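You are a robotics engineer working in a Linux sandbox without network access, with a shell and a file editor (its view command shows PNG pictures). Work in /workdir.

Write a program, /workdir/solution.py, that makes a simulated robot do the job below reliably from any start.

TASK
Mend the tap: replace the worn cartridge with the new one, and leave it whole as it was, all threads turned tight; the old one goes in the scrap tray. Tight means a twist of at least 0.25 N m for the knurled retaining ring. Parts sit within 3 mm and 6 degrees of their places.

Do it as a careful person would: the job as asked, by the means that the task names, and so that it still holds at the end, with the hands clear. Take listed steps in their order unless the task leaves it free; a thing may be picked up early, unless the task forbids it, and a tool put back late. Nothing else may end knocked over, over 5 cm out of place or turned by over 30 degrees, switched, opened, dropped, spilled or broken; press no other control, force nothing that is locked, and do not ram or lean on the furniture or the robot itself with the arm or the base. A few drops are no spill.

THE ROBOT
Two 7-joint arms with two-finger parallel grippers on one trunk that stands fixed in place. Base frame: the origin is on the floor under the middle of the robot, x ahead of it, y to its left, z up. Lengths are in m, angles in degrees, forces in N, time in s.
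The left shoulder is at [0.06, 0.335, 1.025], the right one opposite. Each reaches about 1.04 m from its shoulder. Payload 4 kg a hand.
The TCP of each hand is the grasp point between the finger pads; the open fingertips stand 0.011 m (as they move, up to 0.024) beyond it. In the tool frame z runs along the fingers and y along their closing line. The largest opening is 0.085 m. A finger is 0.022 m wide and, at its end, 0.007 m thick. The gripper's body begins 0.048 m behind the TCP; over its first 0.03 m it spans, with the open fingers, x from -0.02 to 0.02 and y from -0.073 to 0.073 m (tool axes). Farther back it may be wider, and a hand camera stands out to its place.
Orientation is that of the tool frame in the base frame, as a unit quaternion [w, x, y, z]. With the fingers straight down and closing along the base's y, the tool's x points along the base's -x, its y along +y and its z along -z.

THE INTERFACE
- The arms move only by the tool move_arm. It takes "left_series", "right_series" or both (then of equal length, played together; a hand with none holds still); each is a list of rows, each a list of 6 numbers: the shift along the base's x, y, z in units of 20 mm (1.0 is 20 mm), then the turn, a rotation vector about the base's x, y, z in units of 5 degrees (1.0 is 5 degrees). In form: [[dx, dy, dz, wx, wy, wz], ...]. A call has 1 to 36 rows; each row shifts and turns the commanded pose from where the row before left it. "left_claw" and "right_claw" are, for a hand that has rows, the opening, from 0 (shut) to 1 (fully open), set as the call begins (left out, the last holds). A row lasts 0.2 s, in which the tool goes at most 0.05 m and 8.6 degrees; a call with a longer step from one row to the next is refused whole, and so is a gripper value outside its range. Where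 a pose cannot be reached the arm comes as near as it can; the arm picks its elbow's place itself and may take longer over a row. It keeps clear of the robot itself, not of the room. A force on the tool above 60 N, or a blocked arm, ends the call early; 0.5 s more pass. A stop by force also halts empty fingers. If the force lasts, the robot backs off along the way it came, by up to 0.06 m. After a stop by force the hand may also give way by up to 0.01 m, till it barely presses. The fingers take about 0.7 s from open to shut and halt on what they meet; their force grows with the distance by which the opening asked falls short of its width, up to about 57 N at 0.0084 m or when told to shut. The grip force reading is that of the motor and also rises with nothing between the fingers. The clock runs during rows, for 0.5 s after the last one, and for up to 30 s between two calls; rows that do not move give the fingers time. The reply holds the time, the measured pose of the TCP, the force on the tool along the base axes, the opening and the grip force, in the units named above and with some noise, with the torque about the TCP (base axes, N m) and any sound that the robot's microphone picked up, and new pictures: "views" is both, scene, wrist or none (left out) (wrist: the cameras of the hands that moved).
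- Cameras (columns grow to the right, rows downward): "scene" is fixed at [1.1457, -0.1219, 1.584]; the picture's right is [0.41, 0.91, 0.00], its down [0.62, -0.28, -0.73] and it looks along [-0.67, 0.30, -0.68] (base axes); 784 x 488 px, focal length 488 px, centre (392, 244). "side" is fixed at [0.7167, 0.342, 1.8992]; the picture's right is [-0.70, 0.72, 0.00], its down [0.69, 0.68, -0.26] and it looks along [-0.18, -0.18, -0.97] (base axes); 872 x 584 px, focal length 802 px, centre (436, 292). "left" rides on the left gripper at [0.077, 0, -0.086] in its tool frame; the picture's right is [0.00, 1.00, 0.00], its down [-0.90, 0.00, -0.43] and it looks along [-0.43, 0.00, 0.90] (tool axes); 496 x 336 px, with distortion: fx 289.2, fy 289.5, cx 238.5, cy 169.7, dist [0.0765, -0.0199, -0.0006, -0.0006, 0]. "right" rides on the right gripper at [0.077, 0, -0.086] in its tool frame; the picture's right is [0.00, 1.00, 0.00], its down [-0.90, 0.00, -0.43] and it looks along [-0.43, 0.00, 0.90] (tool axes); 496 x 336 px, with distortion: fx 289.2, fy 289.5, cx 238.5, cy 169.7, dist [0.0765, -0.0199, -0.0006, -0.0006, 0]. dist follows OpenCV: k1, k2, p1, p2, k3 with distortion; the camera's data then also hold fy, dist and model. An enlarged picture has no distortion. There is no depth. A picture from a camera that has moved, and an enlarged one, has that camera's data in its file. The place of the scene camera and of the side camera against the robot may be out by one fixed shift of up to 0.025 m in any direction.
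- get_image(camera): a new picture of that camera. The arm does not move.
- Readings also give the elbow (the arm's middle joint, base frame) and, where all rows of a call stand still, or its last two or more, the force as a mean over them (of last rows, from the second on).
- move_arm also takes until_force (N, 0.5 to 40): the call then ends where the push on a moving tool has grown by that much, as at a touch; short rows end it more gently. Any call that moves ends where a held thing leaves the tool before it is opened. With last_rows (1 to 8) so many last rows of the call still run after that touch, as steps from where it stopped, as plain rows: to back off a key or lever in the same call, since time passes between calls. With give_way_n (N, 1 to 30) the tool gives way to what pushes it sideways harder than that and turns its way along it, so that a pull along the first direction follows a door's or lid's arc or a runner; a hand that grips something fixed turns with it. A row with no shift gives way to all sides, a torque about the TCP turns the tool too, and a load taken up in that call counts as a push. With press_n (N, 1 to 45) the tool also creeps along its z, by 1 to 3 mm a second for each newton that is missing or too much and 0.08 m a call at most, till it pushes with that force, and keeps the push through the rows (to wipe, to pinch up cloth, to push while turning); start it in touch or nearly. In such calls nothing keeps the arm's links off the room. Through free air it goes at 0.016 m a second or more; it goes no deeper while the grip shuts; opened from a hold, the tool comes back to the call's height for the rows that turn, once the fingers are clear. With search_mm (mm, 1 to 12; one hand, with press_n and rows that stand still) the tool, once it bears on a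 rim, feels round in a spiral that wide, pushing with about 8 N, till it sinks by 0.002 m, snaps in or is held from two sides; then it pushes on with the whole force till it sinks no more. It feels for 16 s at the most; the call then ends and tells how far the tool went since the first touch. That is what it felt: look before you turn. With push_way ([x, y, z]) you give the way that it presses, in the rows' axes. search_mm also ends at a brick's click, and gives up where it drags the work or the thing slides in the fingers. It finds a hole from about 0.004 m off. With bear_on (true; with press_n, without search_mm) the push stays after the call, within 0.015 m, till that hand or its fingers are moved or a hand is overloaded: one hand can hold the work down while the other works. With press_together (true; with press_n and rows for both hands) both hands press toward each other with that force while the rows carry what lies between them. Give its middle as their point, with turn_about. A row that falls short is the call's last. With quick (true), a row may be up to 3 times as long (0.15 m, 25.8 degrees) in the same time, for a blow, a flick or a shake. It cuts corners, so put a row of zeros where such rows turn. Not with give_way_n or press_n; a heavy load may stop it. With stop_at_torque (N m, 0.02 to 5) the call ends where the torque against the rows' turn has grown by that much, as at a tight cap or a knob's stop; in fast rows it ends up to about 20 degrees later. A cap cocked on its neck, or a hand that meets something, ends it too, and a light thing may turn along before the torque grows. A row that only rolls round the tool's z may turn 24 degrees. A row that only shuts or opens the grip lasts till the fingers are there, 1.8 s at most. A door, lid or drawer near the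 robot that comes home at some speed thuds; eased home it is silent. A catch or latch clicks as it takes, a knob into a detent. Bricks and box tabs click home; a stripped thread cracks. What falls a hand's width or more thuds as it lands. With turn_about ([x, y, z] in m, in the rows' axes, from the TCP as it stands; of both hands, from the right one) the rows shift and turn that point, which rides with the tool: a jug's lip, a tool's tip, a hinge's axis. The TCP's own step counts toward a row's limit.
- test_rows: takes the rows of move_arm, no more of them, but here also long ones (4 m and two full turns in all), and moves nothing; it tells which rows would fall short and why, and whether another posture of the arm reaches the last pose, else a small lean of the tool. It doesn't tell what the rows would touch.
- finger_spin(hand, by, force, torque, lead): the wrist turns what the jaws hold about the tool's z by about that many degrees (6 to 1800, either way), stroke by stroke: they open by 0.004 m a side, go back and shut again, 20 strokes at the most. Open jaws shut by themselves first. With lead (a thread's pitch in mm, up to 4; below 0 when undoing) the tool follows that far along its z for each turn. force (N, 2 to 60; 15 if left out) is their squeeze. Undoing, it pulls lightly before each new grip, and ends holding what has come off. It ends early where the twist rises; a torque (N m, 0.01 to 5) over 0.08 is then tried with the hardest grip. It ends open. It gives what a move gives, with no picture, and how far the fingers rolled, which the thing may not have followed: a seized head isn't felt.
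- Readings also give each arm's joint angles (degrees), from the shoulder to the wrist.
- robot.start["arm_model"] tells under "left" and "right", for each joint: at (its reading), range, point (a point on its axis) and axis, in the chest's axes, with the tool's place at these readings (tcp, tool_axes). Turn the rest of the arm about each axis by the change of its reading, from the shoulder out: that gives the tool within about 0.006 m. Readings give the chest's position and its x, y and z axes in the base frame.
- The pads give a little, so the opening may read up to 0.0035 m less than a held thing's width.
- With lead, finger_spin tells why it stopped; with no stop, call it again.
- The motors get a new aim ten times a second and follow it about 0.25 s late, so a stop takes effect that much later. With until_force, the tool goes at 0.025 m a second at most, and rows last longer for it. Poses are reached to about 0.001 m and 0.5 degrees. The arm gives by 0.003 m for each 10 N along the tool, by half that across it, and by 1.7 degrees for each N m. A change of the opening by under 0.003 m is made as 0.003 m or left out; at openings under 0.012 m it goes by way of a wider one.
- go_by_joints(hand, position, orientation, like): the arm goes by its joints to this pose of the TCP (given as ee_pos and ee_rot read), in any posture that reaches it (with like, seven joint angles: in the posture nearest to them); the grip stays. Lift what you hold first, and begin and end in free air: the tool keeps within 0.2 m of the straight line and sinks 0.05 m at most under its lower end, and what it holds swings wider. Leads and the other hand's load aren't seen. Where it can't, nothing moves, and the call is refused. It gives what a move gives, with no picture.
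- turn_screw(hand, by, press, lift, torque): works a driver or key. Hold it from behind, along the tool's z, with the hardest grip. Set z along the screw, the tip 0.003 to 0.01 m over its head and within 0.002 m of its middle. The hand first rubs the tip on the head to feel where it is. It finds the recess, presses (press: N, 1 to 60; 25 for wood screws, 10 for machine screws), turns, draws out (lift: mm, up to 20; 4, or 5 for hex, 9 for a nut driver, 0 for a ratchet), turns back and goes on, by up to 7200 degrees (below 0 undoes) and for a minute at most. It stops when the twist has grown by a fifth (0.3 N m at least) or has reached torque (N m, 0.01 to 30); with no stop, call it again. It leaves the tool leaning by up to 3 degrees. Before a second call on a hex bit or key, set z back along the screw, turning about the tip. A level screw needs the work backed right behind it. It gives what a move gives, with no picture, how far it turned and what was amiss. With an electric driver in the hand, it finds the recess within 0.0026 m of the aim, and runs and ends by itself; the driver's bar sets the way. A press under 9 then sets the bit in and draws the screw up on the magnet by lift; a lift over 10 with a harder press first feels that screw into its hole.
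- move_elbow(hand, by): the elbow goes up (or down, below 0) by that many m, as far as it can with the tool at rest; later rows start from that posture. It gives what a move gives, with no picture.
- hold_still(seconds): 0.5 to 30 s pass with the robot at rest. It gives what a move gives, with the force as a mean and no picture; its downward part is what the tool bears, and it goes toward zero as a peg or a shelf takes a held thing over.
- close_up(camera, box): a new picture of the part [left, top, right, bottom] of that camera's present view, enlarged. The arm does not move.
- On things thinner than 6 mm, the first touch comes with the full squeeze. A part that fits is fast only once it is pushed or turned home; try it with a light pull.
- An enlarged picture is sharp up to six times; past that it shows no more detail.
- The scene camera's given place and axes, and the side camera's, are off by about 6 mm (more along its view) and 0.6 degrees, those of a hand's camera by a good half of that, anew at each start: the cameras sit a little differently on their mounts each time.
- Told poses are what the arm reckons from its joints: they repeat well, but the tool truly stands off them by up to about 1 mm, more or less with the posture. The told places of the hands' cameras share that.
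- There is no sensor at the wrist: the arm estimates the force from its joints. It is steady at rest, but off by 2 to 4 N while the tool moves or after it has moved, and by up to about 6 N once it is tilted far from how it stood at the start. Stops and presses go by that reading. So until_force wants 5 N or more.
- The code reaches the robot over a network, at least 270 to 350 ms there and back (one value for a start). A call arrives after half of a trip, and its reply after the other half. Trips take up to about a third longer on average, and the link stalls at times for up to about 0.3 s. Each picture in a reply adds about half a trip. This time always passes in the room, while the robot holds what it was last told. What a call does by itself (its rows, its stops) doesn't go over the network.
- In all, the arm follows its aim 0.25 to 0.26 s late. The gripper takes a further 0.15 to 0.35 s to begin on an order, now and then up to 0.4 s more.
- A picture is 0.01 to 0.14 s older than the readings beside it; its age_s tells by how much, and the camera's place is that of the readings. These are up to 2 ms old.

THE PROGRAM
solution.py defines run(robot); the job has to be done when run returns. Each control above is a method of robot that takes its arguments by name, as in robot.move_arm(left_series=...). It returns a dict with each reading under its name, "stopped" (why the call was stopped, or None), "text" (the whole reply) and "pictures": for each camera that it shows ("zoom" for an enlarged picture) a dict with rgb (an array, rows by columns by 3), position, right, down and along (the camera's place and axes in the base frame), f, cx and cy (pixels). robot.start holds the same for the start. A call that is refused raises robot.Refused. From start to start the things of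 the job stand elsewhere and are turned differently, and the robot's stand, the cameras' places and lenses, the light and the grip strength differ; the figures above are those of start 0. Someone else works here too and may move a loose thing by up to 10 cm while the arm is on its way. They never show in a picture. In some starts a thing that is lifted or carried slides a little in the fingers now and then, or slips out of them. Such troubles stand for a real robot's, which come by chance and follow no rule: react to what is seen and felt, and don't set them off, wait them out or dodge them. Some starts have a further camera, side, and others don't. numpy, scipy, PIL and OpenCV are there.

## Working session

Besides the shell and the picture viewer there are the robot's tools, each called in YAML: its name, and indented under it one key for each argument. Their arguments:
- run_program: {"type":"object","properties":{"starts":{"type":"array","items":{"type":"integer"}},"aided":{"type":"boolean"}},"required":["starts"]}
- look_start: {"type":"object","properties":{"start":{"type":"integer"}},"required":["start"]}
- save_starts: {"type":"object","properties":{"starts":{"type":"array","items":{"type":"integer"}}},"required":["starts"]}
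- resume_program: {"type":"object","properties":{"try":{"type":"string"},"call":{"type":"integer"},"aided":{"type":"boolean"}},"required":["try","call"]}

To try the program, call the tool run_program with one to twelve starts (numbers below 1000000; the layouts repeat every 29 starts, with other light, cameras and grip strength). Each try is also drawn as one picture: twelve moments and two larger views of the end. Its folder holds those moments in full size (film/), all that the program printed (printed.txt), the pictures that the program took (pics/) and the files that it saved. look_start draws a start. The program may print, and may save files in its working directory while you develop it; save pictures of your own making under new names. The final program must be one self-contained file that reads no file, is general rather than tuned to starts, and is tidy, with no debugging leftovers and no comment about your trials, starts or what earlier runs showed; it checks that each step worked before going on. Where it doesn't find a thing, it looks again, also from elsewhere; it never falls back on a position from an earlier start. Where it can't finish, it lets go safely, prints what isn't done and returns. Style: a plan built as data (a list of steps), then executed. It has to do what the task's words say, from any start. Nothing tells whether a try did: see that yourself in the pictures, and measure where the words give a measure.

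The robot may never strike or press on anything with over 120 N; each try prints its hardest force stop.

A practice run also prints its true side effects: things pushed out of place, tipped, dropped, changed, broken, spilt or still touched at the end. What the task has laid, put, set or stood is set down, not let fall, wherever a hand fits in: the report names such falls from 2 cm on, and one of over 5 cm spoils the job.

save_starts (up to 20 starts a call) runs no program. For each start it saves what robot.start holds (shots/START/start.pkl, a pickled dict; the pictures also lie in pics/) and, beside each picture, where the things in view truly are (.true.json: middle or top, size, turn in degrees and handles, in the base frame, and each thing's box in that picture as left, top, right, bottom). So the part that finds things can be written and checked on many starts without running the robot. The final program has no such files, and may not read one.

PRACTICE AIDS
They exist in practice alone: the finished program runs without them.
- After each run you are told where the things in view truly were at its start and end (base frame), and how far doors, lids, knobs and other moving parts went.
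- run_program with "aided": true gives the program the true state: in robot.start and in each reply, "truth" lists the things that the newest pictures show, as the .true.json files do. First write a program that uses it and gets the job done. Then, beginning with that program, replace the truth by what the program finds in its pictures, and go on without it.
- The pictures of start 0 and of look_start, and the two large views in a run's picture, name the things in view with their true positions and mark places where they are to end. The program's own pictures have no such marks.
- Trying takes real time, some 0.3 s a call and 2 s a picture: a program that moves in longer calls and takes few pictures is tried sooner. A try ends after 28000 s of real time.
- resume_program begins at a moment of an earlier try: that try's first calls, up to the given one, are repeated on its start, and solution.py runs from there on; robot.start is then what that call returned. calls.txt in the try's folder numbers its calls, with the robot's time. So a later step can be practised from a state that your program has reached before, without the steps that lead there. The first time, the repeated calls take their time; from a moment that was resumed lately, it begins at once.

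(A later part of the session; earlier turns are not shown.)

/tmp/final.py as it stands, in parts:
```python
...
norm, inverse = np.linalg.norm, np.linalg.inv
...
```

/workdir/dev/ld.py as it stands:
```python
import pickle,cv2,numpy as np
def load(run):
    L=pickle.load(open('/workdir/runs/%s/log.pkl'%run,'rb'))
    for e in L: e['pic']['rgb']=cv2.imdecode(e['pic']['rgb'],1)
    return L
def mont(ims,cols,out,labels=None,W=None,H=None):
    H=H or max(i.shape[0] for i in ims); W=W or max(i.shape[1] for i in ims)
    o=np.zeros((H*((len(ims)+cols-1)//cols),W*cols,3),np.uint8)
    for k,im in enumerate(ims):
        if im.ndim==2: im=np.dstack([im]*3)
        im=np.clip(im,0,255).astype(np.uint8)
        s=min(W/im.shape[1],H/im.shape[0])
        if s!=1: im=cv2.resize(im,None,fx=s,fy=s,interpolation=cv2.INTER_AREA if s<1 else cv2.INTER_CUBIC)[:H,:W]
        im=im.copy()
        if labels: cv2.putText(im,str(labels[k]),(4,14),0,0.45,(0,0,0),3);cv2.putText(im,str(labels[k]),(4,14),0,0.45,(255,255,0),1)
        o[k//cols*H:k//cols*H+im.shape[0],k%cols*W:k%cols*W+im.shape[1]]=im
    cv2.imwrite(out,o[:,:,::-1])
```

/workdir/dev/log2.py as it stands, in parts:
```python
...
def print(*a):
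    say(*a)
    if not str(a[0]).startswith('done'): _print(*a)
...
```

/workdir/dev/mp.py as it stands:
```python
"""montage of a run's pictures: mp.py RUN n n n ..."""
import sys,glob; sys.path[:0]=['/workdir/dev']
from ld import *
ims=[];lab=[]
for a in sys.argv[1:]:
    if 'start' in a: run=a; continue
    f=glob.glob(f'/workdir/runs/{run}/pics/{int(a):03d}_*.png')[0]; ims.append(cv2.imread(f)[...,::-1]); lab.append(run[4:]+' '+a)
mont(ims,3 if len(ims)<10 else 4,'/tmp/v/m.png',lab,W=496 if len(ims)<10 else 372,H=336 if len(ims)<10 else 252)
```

View /tmp/v/m.png

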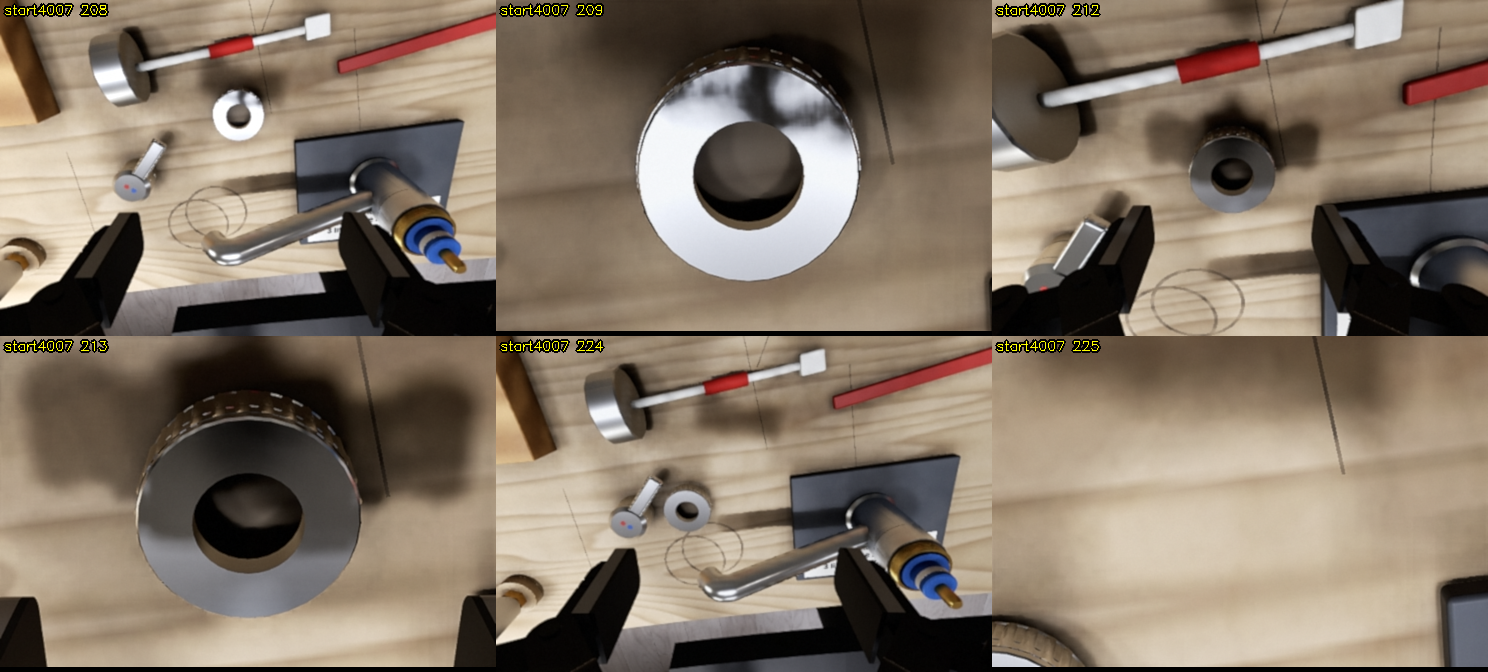

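run_program:
  starts: [4011,4012,4013,4014,4015,4016,4017,4018,4019,4020,4021,4022]

```text
start 4011: the program ran to its end; ended at 1292 s after 594 calls; force stops 0; side effects: none; picture: runs/065_start4011/film.png
truly, at the start (base frame, m): new cartridge middle [0.636, -0.357, 0.885], turned -103.0 degrees; knurled retaining ring middle [0.645, -0.23, 0.962], turned -90.0 degrees; mixer handle middle [0.645, -0.209, 0.991], turned -90.0 degrees; mixer tap scrap top [0.643, -0.496, 0.854], turned -83.0 degrees; water hammer damper middle [0.59, 0.205, 0.896], turned -90.0 degrees; damper holder middle [0.59, 0.205, 0.858], turned -90.0 degrees; mixer tap middle [0.63, -0.179, 0.912], turned -90.0 degrees; green handwheel middle [0.585, 0.278, 0.861], turned -90.0 degrees; spotlight with spliced lead middle [0.801, -0.08, 0.88], turned -86.0 degrees
truly, at the end (base frame, m): new cartridge middle [0.636, -0.357, 0.885], turned -103.0 degrees; knurled retaining ring middle [0.737, -0.397, 0.86], turned -80.0 degrees; mixer handle middle [0.665, 0.035, 0.867], turned 164.0 degrees; worn cartridge middle [0.633, -0.461, 0.867], turned -40.0 degrees; mixer tap scrap top [0.672, -0.527, 0.854], turned -57.0 degrees
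truly, parts that move: handles drawer slides from 0 (shut) to 359 (open) mm: 0 at the start, 0 to 0 on the way, 0 at the end; vice jaw slides from 0 (shut) to 60 (open) mm: 30 at the start, 30 to 30 on the way, 30 at the end; appliance tester switch turns from 0 (shut) to 24 (open) degrees: -0 at the start, -0 to -0 on the way, -0 at the end; appliance test button slides from 0 (shut) to 4 (open) mm: -0 at the start, -0 to -0 on the way, -0 at the end; vice handle turns from 0 (shut) to 3600 (open) degrees: 1800 at the start, 1800 to 1800 on the way, 1800 at the end; heat gun switch turns from 0 (shut) to 24 (open) degrees: -0 at the start, -0 to -0 on the way, -0 at the end; abrasives drawer slides from 0 (shut) to 359 (open) mm: 0 at the start, 0 to 0 on the way, 0 at the end
done: find the tap
done: measure the tap
done: find the new cartridge and the scrap tray
done: pull the handle off
done: unscrew the ring
put the worn cartridge in the scrap tray: it slipped out of the fingers
put the worn cartridge in the scrap tray: the fingers met something on their way to the worn cartridge
put the worn cartridge in the scrap tray: the fingers met something on their way to the worn cartridge
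put the worn cartridge in the scrap tray: the fingers have missed the worn cartridge
put the worn cartridge in the scrap tray: the fingers have missed the worn cartridge
put the worn cartridge in the scrap tray: the fingers have missed the worn cartridge
put the worn cartridge in the scrap tray: the fingers have missed the worn cartridge
put the worn cartridge in the scrap tray: the fingers met something on their way to the worn cartridge
put the worn cartridge in the scrap tray: the fingers met something on their way to the worn cartridge
put the worn cartridge in the scrap tray: the fingers have missed the worn cartridge
put the worn cartridge in the scrap tray: the fingers have missed the worn cartridge
put the worn cartridge in the scrap tray: the fingers have missed the worn cartridge
not done: put the worn cartridge in the scrap tray; put the new cartridge in; set the ring on; screw the ring down; tighten the ring; set the handle on; press the handle home; take the hands clear

start 4012: the program ran to its end; ended at 666 s after 310 calls; force stops 0; side effects: none; picture: runs/065_start4012/film.png
truly, at the start (base frame, m): new cartridge middle [0.452, -0.307, 0.885], turned -41.0 degrees; knurled retaining ring middle [0.545, -0.18, 0.962], turned -90.0 degrees; mixer handle middle [0.545, -0.159, 0.991], turned -90.0 degrees; mixer tap scrap top [0.541, -0.434, 0.854], turned -77.0 degrees; mixer tap middle [0.53, -0.129, 0.912], turned -90.0 degrees; scrap tray middle [0.541, -0.434, 0.864], turned -77.0 degrees; spotlight with spliced lead middle [0.701, -0.031, 0.88], turned -86.0 degrees; water hammer damper middle [0.49, 0.255, 0.896], turned -90.0 degrees; damper holder middle [0.49, 0.255, 0.858], turned -90.0 degrees; flat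 pencil middle [0.681, -0.229, 0.853], turned -82.0 degrees; stop end middle [0.585, 0.28, 0.866], turned -90.0 degrees
truly, at the end (base frame, m): new cartridge middle [0.543, -0.181, 0.963], turned -28.0 degrees; knurled retaining ring middle [0.544, -0.181, 0.962], turned -85.0 degrees; mixer handle middle [0.543, -0.16, 0.991], turned -89.0 degrees; worn cartridge middle [0.543, -0.432, 0.89], turned -118.0 degrees; mixer tap scrap top [0.541, -0.434, 0.854], turned -77.0 degrees; yellow handwheel middle [0.485, 0.46, 0.861], turned -90.0 degrees
truly, parts that move: handles drawer slides from 0 (shut) to 359 (open) mm: 0 at the start, 0 to 0 on the way, 0 at the end; vice jaw slides from 0 (shut) to 60 (open) mm: 30 at the start, 30 to 30 on the way, 30 at the end; appliance tester switch turns from 0 (shut) to 24 (open) degrees: -0 at the start, -0 to -0 on the way, -0 at the end; appliance test button slides from 0 (shut) to 4 (open) mm: -0 at the start, -0 to -0 on the way, -0 at the end; vice handle turns from 0 (shut) to 3600 (open) degrees: 1800 at the start, 1800 to 1800 on the way, 1800 at the end; heat gun switch turns from 0 (shut) to 24 (open) degrees: -0 at the start, -0 to -0 on the way, -0 at the end; abrasives drawer slides from 0 (shut) to 359 (open) mm: 0 at the start, 0 to 0 on the way, 0 at the end
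done: find the tap
done: measure the tap
done: find the new cartridge and the scrap tray
done: pull the handle off
done: unscrew the ring
done: put the worn cartridge in the scrap tray
done: put the new cartridge in
done: set the ring on
done: screw the ring down
the ring holds a twist of 0.56 N m
done: tighten the ring
set the handle on: the lever does not point along the spout
done: set the handle on
done: press the handle home
done: take the hands clear

start 4013: the program ran to its end; ended at 620 s after 281 calls; force stops 0; side effects: none; picture: runs/065_start4013/film.png
truly, at the start (base frame, m): new cartridge middle [0.584, 0.036, 0.885], turned -158.0 degrees; knurled retaining ring middle [0.595, 0.17, 0.962], turned -90.0 degrees; mixer handle middle [0.595, 0.191, 0.991], turned -90.0 degrees; mixer tap scrap top [0.588, -0.104, 0.854], turned -113.0 degrees; scrap tray middle [0.588, -0.104, 0.864], turned -113.0 degrees; mixer tap middle [0.58, 0.221, 0.912], turned -90.0 degrees
truly, at the end (base frame, m): new cartridge middle [0.595, 0.17, 0.963], turned -167.0 degrees; knurled retaining ring middle [0.595, 0.17, 0.962], turned -79.0 degrees; mixer handle middle [0.595, 0.191, 0.991], turned -89.0 degrees; worn cartridge middle [0.59, -0.102, 0.89], turned -112.0 degrees; mixer tap scrap top [0.588, -0.104, 0.854], turned -113.0 degrees; water hammer damper middle [0.54, 0.605, 0.896], turned -90.0 degrees
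truly, parts that move: handles drawer slides from 0 (shut) to 359 (open) mm: 0 at the start, 0 to 0 on the way, 0 at the end; vice jaw slides from 0 (shut) to 60 (open) mm: 30 at the start, 30 to 30 on the way, 30 at the end; appliance tester switch turns from 0 (shut) to 24 (open) degrees: -0 at the start, -0 to -0 on the way, -0 at the end; vice handle turns from 0 (shut) to 3600 (open) degrees: 1800 at the start, 1800 to 1800 on the way, 1800 at the end; appliance test button slides from 0 (shut) to 4 (open) mm: -0 at the start, -0 to -0 on the way, -0 at the end; heat gun switch turns from 0 (shut) to 24 (open) degrees: -0 at the start, -0 to -0 on the way, -0 at the end; abrasives drawer slides from 0 (shut) to 359 (open) mm: 0 at the start, 0 to 0 on the way, 0 at the end
done: find the tap
done: measure the tap
done: find the new cartridge and the scrap tray
done: pull the handle off
done: unscrew the ring
done: put the worn cartridge in the scrap tray
done: put the new cartridge in
done: set the ring on
done: screw the ring down
the ring holds a twist of 0.57 N m
done: tighten the ring
done: set the handle on
done: press the handle home
done: take the hands clear

start 4014: the program ran to its end; ended at 761 s after 345 calls; force stops 0; side effects: none; picture: runs/065_start4014/film.png
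truly, at the start (base frame, m): new cartridge middle [0.683, 0.076, 0.885], turned -4.0 degrees; knurled retaining ring middle [0.583, 0.329, 0.962], turned -45.0 degrees; mixer handle middle [0.568, 0.344, 0.991], turned -45.0 degrees; mixer tap scrap top [0.803, 0.17, 0.854], turned -68.0 degrees; mixer tap middle [0.536, 0.355, 0.912], turned -45.0 degrees; water hammer damper middle [0.237, 0.598, 0.896], turned -45.0 degrees
truly, at the end (base frame, m): new cartridge middle [0.583, 0.329, 0.963], turned 74.0 degrees; knurled retaining ring middle [0.583, 0.329, 0.962], turned -57.0 degrees; mixer handle middle [0.568, 0.344, 0.991], turned -44.0 degrees; worn cartridge middle [0.806, 0.174, 0.89], turned -56.0 degrees; mixer tap scrap top [0.803, 0.17, 0.854], turned -68.0 degrees; water hammer damper middle [0.237, 0.598, 0.896], turned -45.0 degrees; damper holder middle [0.237, 0.598, 0.858], turned -45.0 degrees; stop end middle [0.286, 0.682, 0.866], turned -45.0 degrees; green handwheel middle [0.181, 0.646, 0.861], turned -45.0 degrees; appliance valve middle [0.237, 0.721, 0.881], turned -20.0 degrees; spotlight with spliced lead middle [0.588, 0.545, 0.88], turned -41.0 degrees
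truly, parts that move: handles drawer slides from 0 (shut) to 359 (open) mm: 0 at the start, 0 to 0 on the way, 0 at the end; appliance tester switch turns from 0 (shut) to 24 (open) degrees: -0 at the start, -0 to -0 on the way, -0 at the end; vice jaw slides from 0 (shut) to 60 (open) mm: 30 at the start, 30 to 30 on the way, 30 at the end; vice handle turns from 0 (shut) to 3600 (open) degrees: 1800 at the start, 1800 to 1800 on the way, 1800 at the end; appliance test button slides from 0 (shut) to 4 (open) mm: -0 at the start, -0 to -0 on the way, -0 at the end; heat gun switch turns from 0 (shut) to 24 (open) degrees: -0 at the start, -0 to -0 on the way, -0 at the end; abrasives drawer slides from 0 (shut) to 359 (open) mm: 0 at the start, 0 to 0 on the way, 0 at the end; palm sander switch turns from 0 (shut) to 24 (open) degrees: 0 at the start, 0 to 0 on the way, 0 at the end
done: find the tap
done: measure the tap
done: find the new cartridge and the scrap tray
done: pull the handle off
done: unscrew the ring
done: put the worn cartridge in the scrap tray
done: put the new cartridge in
done: set the ring on
done: screw the ring down
the ring holds a twist of 0.48 N m
done: tighten the ring
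set the handle on: the handle is no longer where it was seen
done: set the handle on
done: press the handle home
done: take the hands clear

start 4015: the program ran to its end; ended at 917 s after 400 calls; force stops 0; side effects: none; picture: runs/065_start4015/film.png
truly, at the start (base frame, m): new cartridge middle [0.529, -0.45, 0.885], turned 68.0 degrees; knurled retaining ring middle [0.595, -0.23, 0.962], turned -90.0 degrees; mixer handle middle [0.595, -0.209, 0.991], turned -90.0 degrees; mixer tap scrap top [0.649, -0.511, 0.854], turned -160.0 degrees; mixer tap middle [0.58, -0.179, 0.912], turned -90.0 degrees; water hammer damper middle [0.54, 0.205, 0.896], turned -90.0 degrees; damper holder middle [0.54, 0.205, 0.858], turned -90.0 degrees; spotlight with spliced lead middle [0.751, -0.08, 0.88], turned -86.0 degrees; stop end middle [0.635, 0.23, 0.866], turned -90.0 degrees; green handwheel middle [0.535, 0.278, 0.861], turned -90.0 degrees
truly, at the end (base frame, m): new cartridge middle [0.595, -0.23, 0.963], turned 72.0 degrees; knurled retaining ring middle [0.595, -0.23, 0.962], turned -10.0 degrees; mixer handle middle [0.595, -0.209, 0.991], turned -89.0 degrees; worn cartridge middle [0.651, -0.51, 0.89], turned -117.0 degrees; mixer tap scrap top [0.649, -0.511, 0.854], turned -160.0 degrees
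truly, parts that move: handles drawer slides from 0 (shut) to 359 (open) mm: 0 at the start, 0 to 0 on the way, 0 at the end; vice jaw slides from 0 (shut) to 60 (open) mm: 30 at the start, 30 to 30 on the way, 30 at the end; appliance tester switch turns from 0 (shut) to 24 (open) degrees: -0 at the start, -0 to -0 on the way, -0 at the end; appliance test button slides from 0 (shut) to 4 (open) mm: -0 at the start, -0 to -0 on the way, -0 at the end; vice handle turns from 0 (shut) to 3600 (open) degrees: 1800 at the start, 1800 to 1800 on the way, 1800 at the end; heat gun switch turns from 0 (shut) to 24 (open) degrees: -0 at the start, -0 to -0 on the way, -0 at the end; abrasives drawer slides from 0 (shut) to 359 (open) mm: 0 at the start, 0 to 0 on the way, 0 at the end
done: find the tap
done: measure the tap
done: find the new cartridge and the scrap tray
pull the handle off: it slipped out of the fingers
done: pull the handle off
unscrew the ring: it slipped out of the fingers
done: unscrew the ring
done: put the worn cartridge in the scrap tray
done: put the new cartridge in
done: set the ring on
done: screw the ring down
the ring holds a twist of 0.46 N m
done: tighten the ring
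done: set the handle on
done: press the handle home
done: take the hands clear

start 4016: the program ran to its end; ended at 735 s after 336 calls; force stops 0; side effects: none; picture: runs/065_start4016/film.png
truly, at the start (base frame, m): new cartridge middle [0.351, -0.044, 0.885], turned -66.0 degrees; knurled retaining ring middle [0.541, -0.018, 0.962], turned -135.0 degrees; mixer handle middle [0.556, -0.003, 0.991], turned -135.0 degrees; mixer tap scrap top [0.385, -0.187, 0.854], turned 27.0 degrees; mixer tap middle [0.567, 0.029, 0.912], turned -135.0 degrees; scrap tray middle [0.385, -0.187, 0.864], turned 27.0 degrees; vice jaw middle [0.459, -0.418, 0.931], slid to 0.03 (shut 0.0, open 0.06); vice handle middle [0.4, -0.476, 0.925], turned to 1800.0 degrees (shut 0.0, open 3600.0)
truly, at the end (base frame, m): new cartridge middle [0.54, -0.018, 0.963], turned -39.0 degrees; knurled retaining ring middle [0.54, -0.018, 0.962], turned -162.0 degrees; mixer handle middle [0.556, -0.004, 0.991], turned -137.0 degrees; worn cartridge middle [0.385, -0.184, 0.89], turned -145.0 degrees; mixer tap scrap top [0.385, -0.187, 0.854], turned 27.0 degrees; vice handle middle [0.4, -0.476, 0.925], turned to 1800.0 degrees (shut 0.0, open 3600.0); vice jaw middle [0.459, -0.418, 0.931], slid to 0.03 (shut 0.0, open 0.06)
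truly, parts that move: vice jaw slides from 0 (shut) to 60 (open) mm: 30 at the start, 30 to 30 on the way, 30 at the end; vice handle turns from 0 (shut) to 3600 (open) degrees: 1800 at the start, 1800 to 1800 on the way, 1800 at the end; handles drawer slides from 0 (shut) to 359 (open) mm: 0 at the start, 0 to 0 on the way, 0 at the end; appliance test button slides from 0 (shut) to 4 (open) mm: -0 at the start, -0 to -0 on the way, -0 at the end; appliance tester switch turns from 0 (shut) to 24 (open) degrees: -0 at the start, -0 to -0 on the way, -0 at the end; heat gun switch turns from 0 (shut) to 24 (open) degrees: -0 at the start, -0 to -0 on the way, -0 at the end; abrasives drawer slides from 0 (shut) to 359 (open) mm: 0 at the start, 0 to 0 on the way, 0 at the end
done: find the tap
done: measure the tap
done: find the new cartridge and the scrap tray
done: pull the handle off
done: unscrew the ring
done: put the worn cartridge in the scrap tray
done: put the new cartridge in
set the ring on: the ring is no longer where it was seen
done: set the ring on
done: screw the ring down
the ring holds a twist of 0.50 N m
done: tighten the ring
done: set the handle on
done: press the handle home
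done: take the hands clear

start 4017: the program ran to its end; ended at 633 s after 299 calls; force stops 0; side effects: none; picture: runs/065_start4017/film.png
truly, at the start (base frame, m): new cartridge middle [0.562, 0.124, 0.885], turned 122.0 degrees; knurled retaining ring middle [0.645, 0.32, 0.962], turned -90.0 degrees; mixer handle middle [0.645, 0.341, 0.991], turned -90.0 degrees; mixer tap scrap top [0.682, 0.078, 0.854], turned -69.0 degrees; scrap tray middle [0.682, 0.078, 0.864], turned -69.0 degrees; mixer tap middle [0.63, 0.371, 0.912], turned -90.0 degrees
truly, at the end (base frame, m): new cartridge middle [0.645, 0.32, 0.963], turned 125.0 degrees; knurled retaining ring middle [0.645, 0.32, 0.962], turned -89.0 degrees; mixer handle middle [0.645, 0.341, 0.991], turned -90.0 degrees; worn cartridge middle [0.685, 0.08, 0.89], turned -111.0 degrees; mixer tap scrap top [0.682, 0.078, 0.854], turned -69.0 degrees
truly, parts that move: handles drawer slides from 0 (shut) to 359 (open) mm: 0 at the start, 0 to 0 on the way, 0 at the end; vice jaw slides from 0 (shut) to 60 (open) mm: 30 at the start, 30 to 30 on the way, 30 at the end; appliance tester switch turns from 0 (shut) to 24 (open) degrees: -0 at the start, -0 to -0 on the way, -0 at the end; appliance test button slides from 0 (shut) to 4 (open) mm: -0 at the start, -0 to -0 on the way, -0 at the end; vice handle turns from 0 (shut) to 3600 (open) degrees: 1800 at the start, 1800 to 1800 on the way, 1800 at the end; heat gun switch turns from 0 (shut) to 24 (open) degrees: -0 at the start, -0 to -0 on the way, -0 at the end; abrasives drawer slides from 0 (shut) to 359 (open) mm: 0 at the start, 0 to 0 on the way, 0 at the end
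done: find the tap
done: measure the tap
done: find the new cartridge and the scrap tray
done: pull the handle off
done: unscrew the ring
done: put the worn cartridge in the scrap tray
done: put the new cartridge in
done: set the ring on
done: screw the ring down
the ring holds a twist of 0.47 N m
done: tighten the ring
done: set the handle on
done: press the handle home
done: take the hands clear

start 4018: the program ran to its end; ended at 629 s after 284 calls; force stops 0; side effects: none; picture: runs/065_start4018/film.png
truly, at the start (base frame, m): new cartridge middle [0.56, -0.002, 0.885], turned 27.0 degrees; knurled retaining ring middle [0.612, 0.124, 0.962], turned -135.0 degrees; mixer handle middle [0.626, 0.139, 0.991], turned -135.0 degrees; mixer tap scrap top [0.417, -0.065, 0.854], turned -170.0 degrees; scrap tray middle [0.417, -0.065, 0.864], turned -170.0 degrees; vice jaw middle [0.53, -0.277, 0.931], slid to 0.03 (shut 0.0, open 0.06); vice handle middle [0.471, -0.335, 0.925], turned to 1800.0 degrees (shut 0.0, open 3600.0)
truly, at the end (base frame, m): new cartridge middle [0.611, 0.124, 0.963], turned 63.0 degrees; knurled retaining ring middle [0.612, 0.124, 0.962], turned -64.0 degrees; mixer handle middle [0.626, 0.139, 0.991], turned -134.0 degrees; worn cartridge middle [0.421, -0.062, 0.89], turned -161.0 degrees; mixer tap scrap top [0.417, -0.065, 0.854], turned -170.0 degrees; vice handle middle [0.471, -0.335, 0.925], turned to 1800.0 degrees (shut 0.0, open 3600.0); vice jaw middle [0.53, -0.277, 0.931], slid to 0.03 (shut 0.0, open 0.06)
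truly, parts that move: vice jaw slides from 0 (shut) to 60 (open) mm: 30 at the start, 30 to 30 on the way, 30 at the end; vice handle turns from 0 (shut) to 3600 (open) degrees: 1800 at the start, 1800 to 1800 on the way, 1800 at the end; appliance tester switch turns from 0 (shut) to 24 (open) degrees: -0 at the start, -0 to -0 on the way, -0 at the end; appliance test button slides from 0 (shut) to 4 (open) mm: -0 at the start, -0 to -0 on the way, -0 at the end; heat gun switch turns from 0 (shut) to 24 (open) degrees: -0 at the start, -0 to -0 on the way, -0 at the end
done: find the tap
done: measure the tap
done: find the new cartridge and the scrap tray
done: pull the handle off
done: unscrew the ring
done: put the worn cartridge in the scrap tray
done: put the new cartridge in
done: set the ring on
done: screw the ring down
the ring holds a twist of 0.55 N m
done: tighten the ring
done: set the handle on
done: press the handle home
done: take the hands clear

start 4019: the program ran to its end; ended at 798 s after 354 calls; force stops 0; side effects: none; picture: runs/065_start4019/film.png
truly, at the start (base frame, m): new cartridge middle [0.505, -0.211, 0.885], turned -147.0 degrees; knurled retaining ring middle [0.595, 0.07, 0.962], turned -90.0 degrees; mixer handle middle [0.595, 0.091, 0.991], turned -90.0 degrees; mixer tap scrap top [0.623, -0.152, 0.854], turned 97.0 degrees; mixer tap middle [0.58, 0.121, 0.912], turned -90.0 degrees
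truly, at the end (base frame, m): new cartridge middle [0.596, 0.07, 0.963], turned -108.0 degrees; knurled retaining ring middle [0.595, 0.07, 0.962], turned -2.0 degrees; mixer handle middle [0.595, 0.091, 0.991], turned -90.0 degrees; worn cartridge middle [0.626, -0.15, 0.89], turned -105.0 degrees; mixer tap scrap top [0.623, -0.152, 0.854], turned 97.0 degrees; water hammer damper middle [0.54, 0.505, 0.896], turned -90.0 degrees; green handwheel middle [0.535, 0.578, 0.861], turned -90.0 degrees
truly, parts that move: handles drawer slides from 0 (shut) to 359 (open) mm: 0 at the start, 0 to 0 on the way, 0 at the end; vice jaw slides from 0 (shut) to 60 (open) mm: 30 at the start, 30 to 30 on the way, 30 at the end; appliance tester switch turns from 0 (shut) to 24 (open) degrees: -0 at the start, -0 to -0 on the way, -0 at the end; appliance test button slides from 0 (shut) to 4 (open) mm: -0 at the start, -0 to -0 on the way, -0 at the end; vice handle turns from 0 (shut) to 3600 (open) degrees: 1800 at the start, 1800 to 1800 on the way, 1800 at the end; heat gun switch turns from 0 (shut) to 24 (open) degrees: -0 at the start, -0 to -0 on the way, -0 at the end; odds drawer slides from 0 (shut) to 133 (open) mm: 0 at the start, 0 to 0 on the way, 0 at the end; abrasives drawer slides from 0 (shut) to 359 (open) mm: 0 at the start, 0 to 0 on the way, 0 at the end
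done: find the tap
done: measure the tap
done: find the new cartridge and the scrap tray
done: pull the handle off
done: unscrew the ring
done: put the worn cartridge in the scrap tray
done: put the new cartridge in
set the ring on: the fingers have missed the ring
done: set the ring on
done: screw the ring down
the ring holds a twist of 0.56 N m
done: tighten the ring
done: set the handle on
done: press the handle home
done: take the hands clear

start 4020: the program ran to its end; ended at 716 s after 316 calls; force stops 0; side effects: none; picture: runs/065_start4020/film.png
truly, at the start (base frame, m): new cartridge middle [0.471, -0.06, 0.885], turned -63.0 degrees; knurled retaining ring middle [0.545, 0.22, 0.962], turned -90.0 degrees; mixer handle middle [0.545, 0.241, 0.991], turned -90.0 degrees; mixer tap scrap top [0.54, 0.049, 0.854], turned 1.0 degrees; scrap tray middle [0.54, 0.049, 0.864], turned 1.0 degrees; mixer tap middle [0.53, 0.271, 0.912], turned -90.0 degrees
truly, at the end (base frame, m): new cartridge middle [0.545, 0.219, 0.963], turned 28.0 degrees; knurled retaining ring middle [0.545, 0.219, 0.962], turned -78.0 degrees; mixer handle middle [0.545, 0.24, 0.991], turned -90.0 degrees; worn cartridge middle [0.542, 0.052, 0.89], turned -107.0 degrees; mixer tap scrap top [0.54, 0.049, 0.854], turned 1.0 degrees; water hammer damper middle [0.49, 0.655, 0.896], turned -90.0 degrees
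truly, parts that move: handles drawer slides from 0 (shut) to 359 (open) mm: 0 at the start, 0 to 0 on the way, 0 at the end; appliance tester switch turns from 0 (shut) to 24 (open) degrees: -0 at the start, -0 to -0 on the way, -0 at the end; vice jaw slides from 0 (shut) to 60 (open) mm: 30 at the start, 30 to 30 on the way, 30 at the end; appliance test button slides from 0 (shut) to 4 (open) mm: -0 at the start, -0 to -0 on the way, -0 at the end; vice handle turns from 0 (shut) to 3600 (open) degrees: 1800 at the start, 1800 to 1800 on the way, 1800 at the end; heat gun switch turns from 0 (shut) to 24 (open) degrees: -0 at the start, -0 to -0 on the way, -0 at the end; abrasives drawer slides from 0 (shut) to 359 (open) mm: 0 at the start, 0 to 0 on the way, 0 at the end
done: find the tap
done: measure the tap
done: find the new cartridge and the scrap tray
done: pull the handle off
done: unscrew the ring
done: put the worn cartridge in the scrap tray
done: put the new cartridge in
set the ring on: it slipped out of the fingers
done: set the ring on
done: screw the ring down
the ring holds a twist of 0.61 N m
done: tighten the ring
done: set the handle on
done: press the handle home
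done: take the hands clear

start 4021: the program ran to its end; ended at 660 s after 288 calls; force stops 0; side effects: none; picture: runs/065_start4021/film.png
truly, at the start (base frame, m): new cartridge middle [0.522, -0.254, 0.885], turned 88.0 degrees; knurled retaining ring middle [0.595, -0.13, 0.962], turned -90.0 degrees; mixer handle middle [0.595, -0.109, 0.991], turned -90.0 degrees; mixer tap scrap top [0.621, -0.409, 0.854], turned -104.0 degrees; scrap tray middle [0.621, -0.409, 0.864], turned -104.0 degrees; mixer tap middle [0.58, -0.079, 0.912], turned -90.0 degrees
truly, at the end (base frame, m): new cartridge middle [0.595, -0.13, 0.963], turned 99.0 degrees; knurled retaining ring middle [0.595, -0.13, 0.962], turned -82.0 degrees; mixer handle middle [0.595, -0.109, 0.991], turned -90.0 degrees; worn cartridge middle [0.622, -0.406, 0.89], turned -119.0 degrees; mixer tap scrap top [0.621, -0.409, 0.854], turned -104.0 degrees; yellow handwheel middle [0.535, 0.51, 0.861], turned -90.0 degrees
truly, parts that move: handles drawer slides from 0 (shut) to 359 (open) mm: 0 at the start, 0 to 0 on the way, 0 at the end; vice jaw slides from 0 (shut) to 60 (open) mm: 30 at the start, 30 to 30 on the way, 30 at the end; appliance tester switch turns from 0 (shut) to 24 (open) degrees: -0 at the start, -0 to -0 on the way, -0 at the end; appliance test button slides from 0 (shut) to 4 (open) mm: -0 at the start, -0 to -0 on the way, -0 at the end; vice handle turns from 0 (shut) to 3600 (open) degrees: 1800 at the start, 1800 to 1800 on the way, 1800 at the end; heat gun switch turns from 0 (shut) to 24 (open) degrees: -0 at the start, -0 to -0 on the way, -0 at the end; abrasives drawer slides from 0 (shut) to 359 (open) mm: 0 at the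 start, 0 to 0 on the way, 0 at the end
done: find the tap
done: measure the tap
done: find the new cartridge and the scrap tray
done: pull the handle off
done: unscrew the ring
done: put the worn cartridge in the scrap tray
done: put the new cartridge in
done: set the ring on
done: screw the ring down
the ring holds a twist of 0.51 N m
done: tighten the ring
done: set the handle on
done: press the handle home
done: take the hands clear

start 4022: the program ran to its end; ended at 655 s after 281 calls; force stops 0; side effects: none; picture: runs/065_start4022/film.png
truly, at the start (base frame, m): new cartridge middle [0.512, -0.435, 0.885], turned 2.0 degrees; knurled retaining ring middle [0.595, -0.18, 0.962], turned -90.0 degrees; mixer handle middle [0.595, -0.159, 0.991], turned -90.0 degrees; mixer tap scrap top [0.626, -0.441, 0.854], turned -74.0 degrees; mixer tap middle [0.58, -0.129, 0.912], turned -90.0 degrees
truly, at the end (base frame, m): new cartridge middle [0.594, -0.18, 0.963], turned 91.0 degrees; knurled retaining ring middle [0.595, -0.18, 0.962], turned -84.0 degrees; mixer handle middle [0.594, -0.159, 0.991], turned -89.0 degrees; worn cartridge middle [0.627, -0.438, 0.89], turned -116.0 degrees; mixer tap scrap top [0.626, -0.441, 0.854], turned -74.0 degrees; yellow handwheel middle [0.535, 0.46, 0.861], turned -90.0 degrees
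truly, parts that move: handles drawer slides from 0 (shut) to 359 (open) mm: 0 at the start, 0 to 0 on the way, 0 at the end; vice jaw slides from 0 (shut) to 60 (open) mm: 30 at the start, 30 to 30 on the way, 30 at the end; appliance tester switch turns from 0 (shut) to 24 (open) degrees: -0 at the start, -0 to -0 on the way, -0 at the end; appliance test button slides from 0 (shut) to 4 (open) mm: -0 at the start, -0 to -0 on the way, -0 at the end; vice handle turns from 0 (shut) to 3600 (open) degrees: 1800 at the start, 1800 to 1800 on the way, 1800 at the end; wedges drawer slides from 0 (shut) to 133 (open) mm: 0 at the start, 0 to 0 on the way, 0 at the end; spares drawer slides from 0 (shut) to 133 (open) mm: 0 at the start, 0 to 0 on the way, 0 at the end; heat gun switch turns from 0 (shut) to 24 (open) degrees: -0 at the start, -0 to -0 on the way, -0 at the end
done: find the tap
done: measure the tap
done: find the new cartridge and the scrap tray
done: pull the handle off
done: unscrew the ring
done: put the worn cartridge in the scrap tray
done: put the new cartridge in
done: set the ring on
done: screw the ring down
the ring holds a twist of 0.52 N m
done: tighten the ring
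done: set the handle on
done: press the handle home
done: take the hands clear
```

```bash
cd /workdir; ls runs/065_start4011/pics | grep png | sed 's/.png//; s/_right/r/; s/_left/l/; s/_zoom/z/' | sort -n | tr '\n' ' ' | cut -c150-1500
```

```text
074z 076r 078z 081r 082z 136r 146r 147z 150r 152r 153z 156r 157z 170r 172r 174r 176r 178r 182r 184r 186r 188r 191r 193r 195r 197r 200r 201z 203r 204z 206r 207z 210r 211z 214r 215z 226r 228r 229z 231r 232z 235r 236z 246r 248r 249z 251r 252z 266r 268r 270r 272r 274r 276r 278r 282r 284r 286r 288r 290r 292r 293z 296r 297z 299r 300z 303r 305z 314r 316r 317z 319r 320z 325r 326z 335r 337r 338z 341r 342z 352r 354r 356r 359r 361r 363r 365r 367r 369r 371r 373r 375r 379r 380z 382r 383z 385r 386z 389r 390z 400r 402r 403z 405r 406z 409r 410z 420r 422r 423z 425r 426z 437r 440r 442r 444r 446r 448r 450r 452r 454r 456r 458r 461r 464r 465z 467r 468z 470r 471z 474r 475z 485r 487r 488z 490r 491z 494r 495z 505r 507r 508z 510r 511z 522r 524r 526r 528r 530r 532r 534r 536r 538r 540r 542r 545r 547r 548z 550r 551z 553r 554z 557r 558z 568r 570r 571z 573r 574z 577r 578z 587r 589r 590z 592r 593z 605r 607r 609r 611r 613r 615r 617r 619r 622r 624r 626r 629r 631r 632z 634r 635z 637r 638z 641r 642z 
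```

```bash
cd /workdir; python3 dev/mp.py 065_start4011 200 201 204 207 210 214 215 228 229 231 235 236
```

```text
(no output)
```

View /tmp/v/m.png

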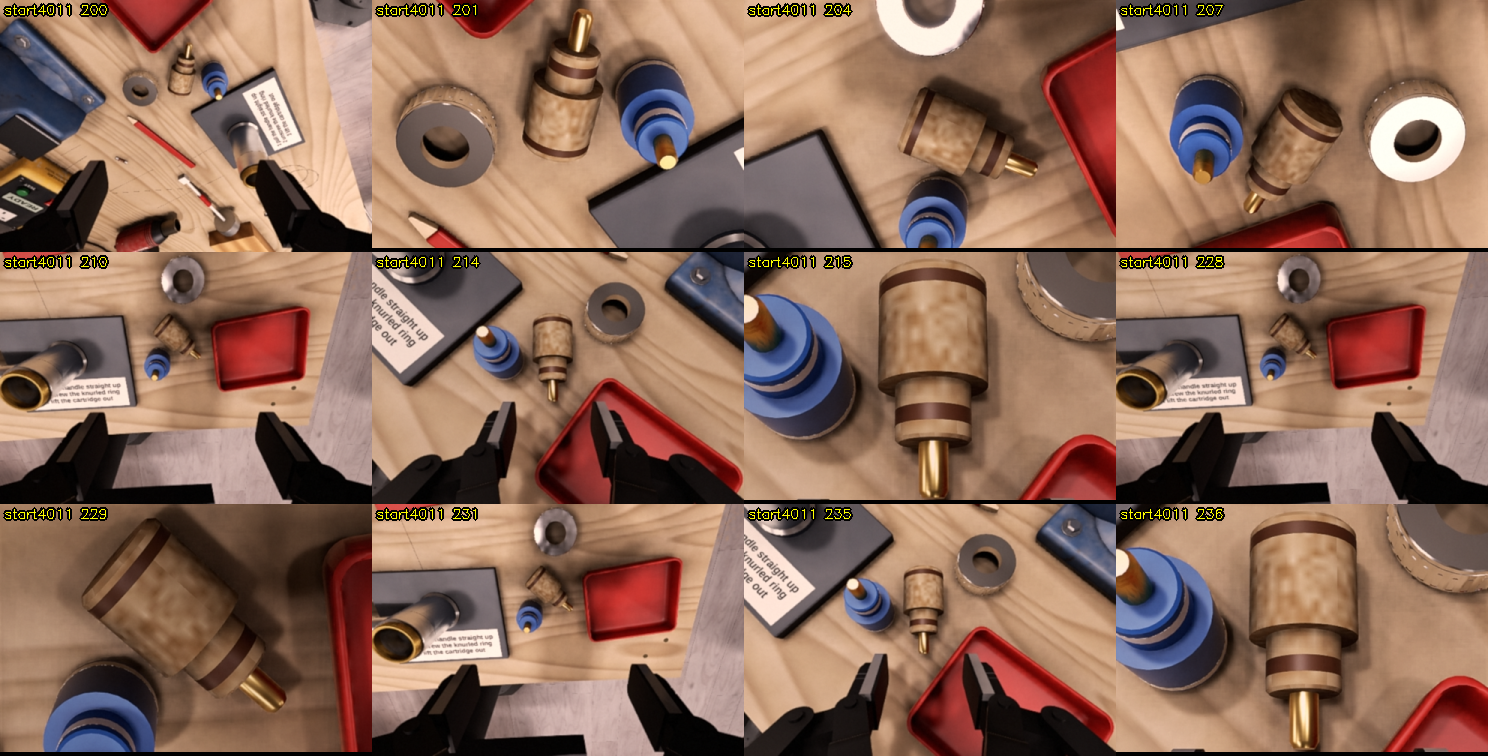

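```bash
cd /workdir; python3 dev/mp.py 065_start4011 251 303 316 325 337 341 389 409 425 474 557 641; python3 - <<'E'
import json,numpy as np
for n in (214,235,325,341,389,409,474,494,557,577,641):
    p=json.load(open(f'/workdir/runs/065_start4011/pics/{n:03d}_right.json'))
    R=np.array([p['right'],p['down'],p['along']]).T
    T=np.array([[0,1,0],[-0.90,0,-0.43],[-0.43,0,0.90]]).T
    A=R@np.linalg.inv(T); tcp=np.array(p['position'])-A@[0.077,0,-0.086]
    print(n,np.round(tcp,3),'z',np.round(A[:,2],2),'y',np.round(A[:,1],2),'lean %.0f'%np.degrees(np.arccos(-A[2,2]/np.linalg.norm(A[:,2]))))
E
```

```text
214 [ 0.622 -0.434  0.931] z [ 0.42  0.42 -0.81] y [ 0.7  -0.71  0.  ] lean 36
235 [ 0.623 -0.435  0.931] z [ 0.42  0.41 -0.81] y [ 0.7  -0.71 -0.  ] lean 36
325 [ 0.654 -0.45   0.946] z [ 0.  0. -1.] y [-0.48  0.88  0.  ] lean 0
341 [ 0.669 -0.436  1.066] z [ 0.01  0.   -1.  ] y [-0.12 -0.99 -0.  ] lean 0
389 [ 0.628 -0.46   0.945] z [ 0.01 -0.   -1.  ] y [ 0.32 -0.95  0.  ] lean 0
409 [ 0.631 -0.458  0.945] z [ 0. -0. -1.] y [-0.43  0.9  -0.  ] lean 0
474 [ 0.599 -0.467  0.946] z [ 0.  0. -1.] y [ 0.27 -0.96 -0.  ] lean 0
494 [ 0.575 -0.472  0.941] z [ 0.3   0.08 -0.95] y [ 0.26 -0.96 -0.  ] lean 18
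557 [ 0.613 -0.467  0.945] z [ 0.01  0.   -1.  ] y [ 0.5  -0.87  0.  ] lean 0
577 [ 0.614 -0.463  0.946] z [ 0.  0. -1.] y [-0.6  0.8  0. ] lean 0
641 [ 0.622 -0.477  0.945] z [-0. -0. -1.] y [ 0.68 -0.73 -0.  ] lean 0
```

View /tmp/v/m.png

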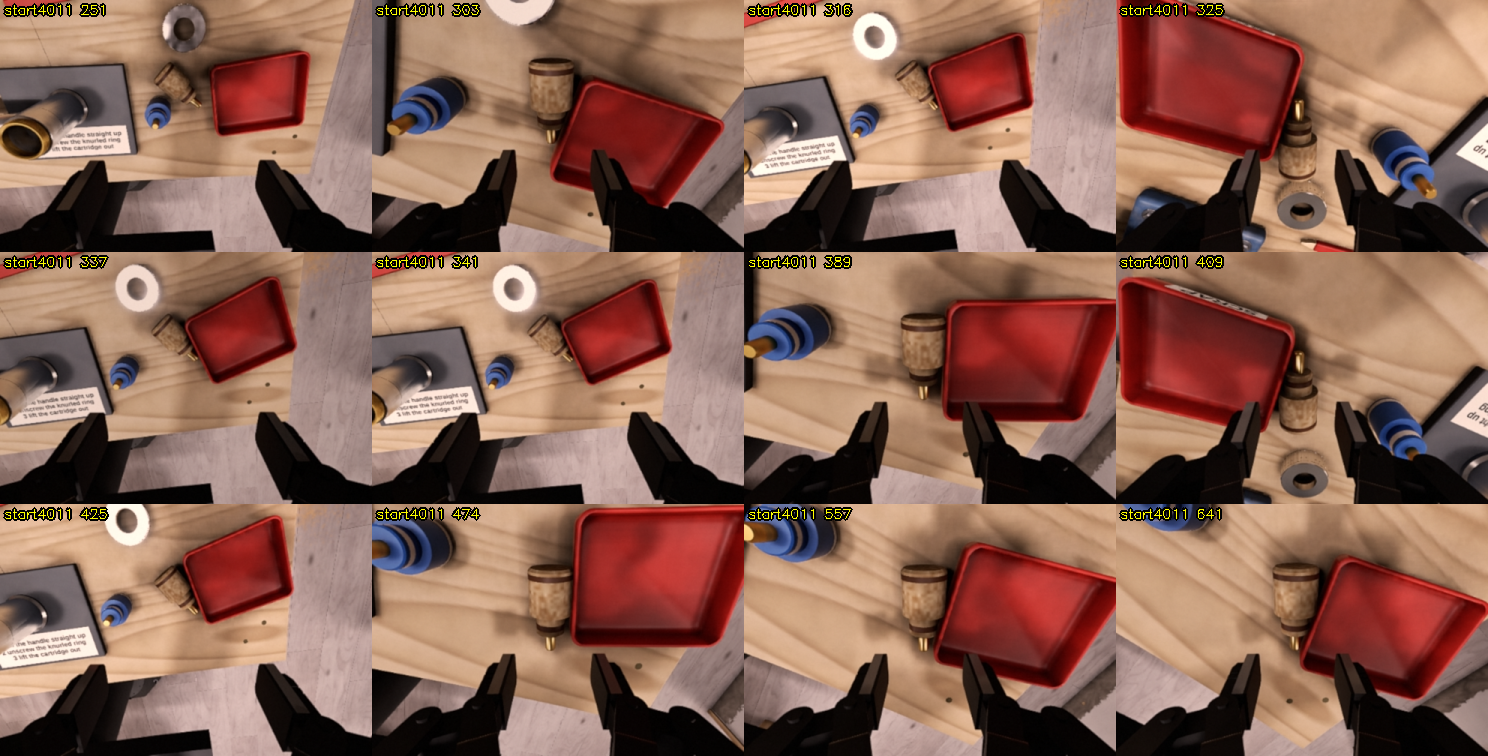

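```bash
cd /workdir; grep -n "TRAY" dev/p2.py; grep -n "def tray_patches" -B22 -A28 dev/p2.py; grep -n "def rectangle" -A10 dev/p2.py; grep -n "def drum" -A4 dev/p2.py; grep -n "self.rods(\|job.rods(" dev/p4.py
```

```text
137:TRAY, TRAY_FLOOR = (-0.06, 0.06, -0.05, 0.05), 0.004
376-    return rgb[..., 0] > 1.7 * rgb[..., 1:].max(-1) + 8
377-
378-
379-def is_blue(rgb):
380-    return rgb[..., 2] > np.maximum(1.5 * rgb[..., 0], 1.2 * rgb[..., 1]) + 6
381-
382-
383-def patches(view, colour, centre, half, shorter, longer, step=0.002):
384-    """Poses of the patches of a colour, level with centre, whose sides lie within the given ranges."""
385-    points, rgb, known = view.from_above(centre, half, step)
386-    mask = cv2.morphologyEx((colour(rgb) & known).astype(np.uint8), cv2.MORPH_CLOSE, np.ones((4, 4)))
387-    mask = cv2.morphologyEx(mask, cv2.MORPH_OPEN, np.ones((5, 5)))
388-    found = []
389-    for contour in cv2.findContours(mask, cv2.RETR_EXTERNAL, cv2.CHAIN_APPROX_SIMPLE)[0]:
390-        corners = points[0, 0] + step * np.c_[cv2.boxPoints(cv2.minAreaRect(contour))[:, ::-1], np.zeros(4)]
391-        short, long = sorted([corners[1] - corners[0], corners[2] - corners[1]], key=norm)
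392-        if (shorter[0] < norm(short) < shorter[1] and longer[0] < norm(long) < longer[1]
393-                and cv2.contourArea(contour) * step ** 2 > 0.55 * norm(short) * norm(long)):
394-            found.append(upright(corners.mean(0), bearing(long)))
395-    return sorted(found, key=lambda pose: norm(spot(pose) - centre))
396-
397-
398:def tray_patches(view, ground, half):
399-    found = patches(view, is_red, ground + 0.02 * UP, half, (0.088, 0.135), (0.108, 0.16))
400-    return [raised(pose, -0.02) for pose in found]
401-
402-
403-def blue_patches(view, ground, half):
404-    found = patches(view, is_blue, ground + 0.028 * UP, half, (0.02, 0.05), (0.025, 0.1))
405-    return [raised(pose, -0.028) for pose in found]
406-
407-
408-def colour_fits(view, part, pose):
409-    """The new cartridge is blue, and no other part is: on its shoulder if it stands, else on its body."""
410-    points = carried(pose, 0.015 * heading(np.arange(0, 360, 15)) + (0.034 if is_standing(pose) else 0.02) * UP)
411-    pixels = view.project(points[view.shows(points)])
412-    return len(pixels) > 4 and (is_blue(sample(view.rgb, pixels)).mean() > 0.35) == (part is NEW)
413-
414-
415-def tilts(most, step=10):
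416-    """Turns that tilt the vertical all ways, by up to most."""
417-    return [turn(tilt * heading(way)) for tilt in np.arange(0, most + 1, step)
418-            for way in np.linspace(0, 360, max(1, round(360 * np.sin(np.radians(tilt)) / step)), endpoint=False)]
419-
420-
421-def fit_freely(views, part, shape, body, starts, shifts, trust):
422-    """The score and the pose of a part whose round body lies at one of the starts, give or take the shifts.
423-
424-    trust tells for a pose, from 0 to 1, whether the part can be there.
425-    """
426-    def rated(score, pose):
66:def rectangle(box, height, sign):
67-    left, right, low, high = box
68-    corners = np.array([[left, low, height], [right, low, height], [right, high, height], [left, high, height]])
69-    return [(corners[k - 1], corners[k], sign) for k in range(4)]
70-
71-
72-@dataclass(frozen=True, eq=False)
73-class Part:
74-    """A part of the tap. Heights on the tap are those of the part's foot over the bench."""
75-    name: str
76-    shape: Shape
62:def drum(radius, low, high):
63-    return low * UP, high * UP, radius
64-
65-
66-def rectangle(box, height, sign):
299:        for start, end, radius in self.rods(self.held):
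342:        gaps = np.min([distance_to_rod(swept, start, end) - radius for start, end, radius in self.rods(part)], (0, 1))
368:        for start, end, radius in self.rods(part):
425:        things, eye = Shape(rods=self.rods(part)), inverse(self.old_views[0].tool) @ self.old_views[0].pose
466:        changes = self.ground.changes(views, self.rods(part), self.old_views, self.old_rods)
517:        hidden = Shape(rods=self.rods() if self.held else ()).hides(points[floor], spot(view.pose))
570:                               for start, end, radius in self.rods(part)], 0) for scale in (1, np.array([1, 1, 0.01])))
762:            self.ground.add(self.arm.look(), self.rods())
855:    job.old_views, job.old_rods = job.old_views + views, job.rods()
```

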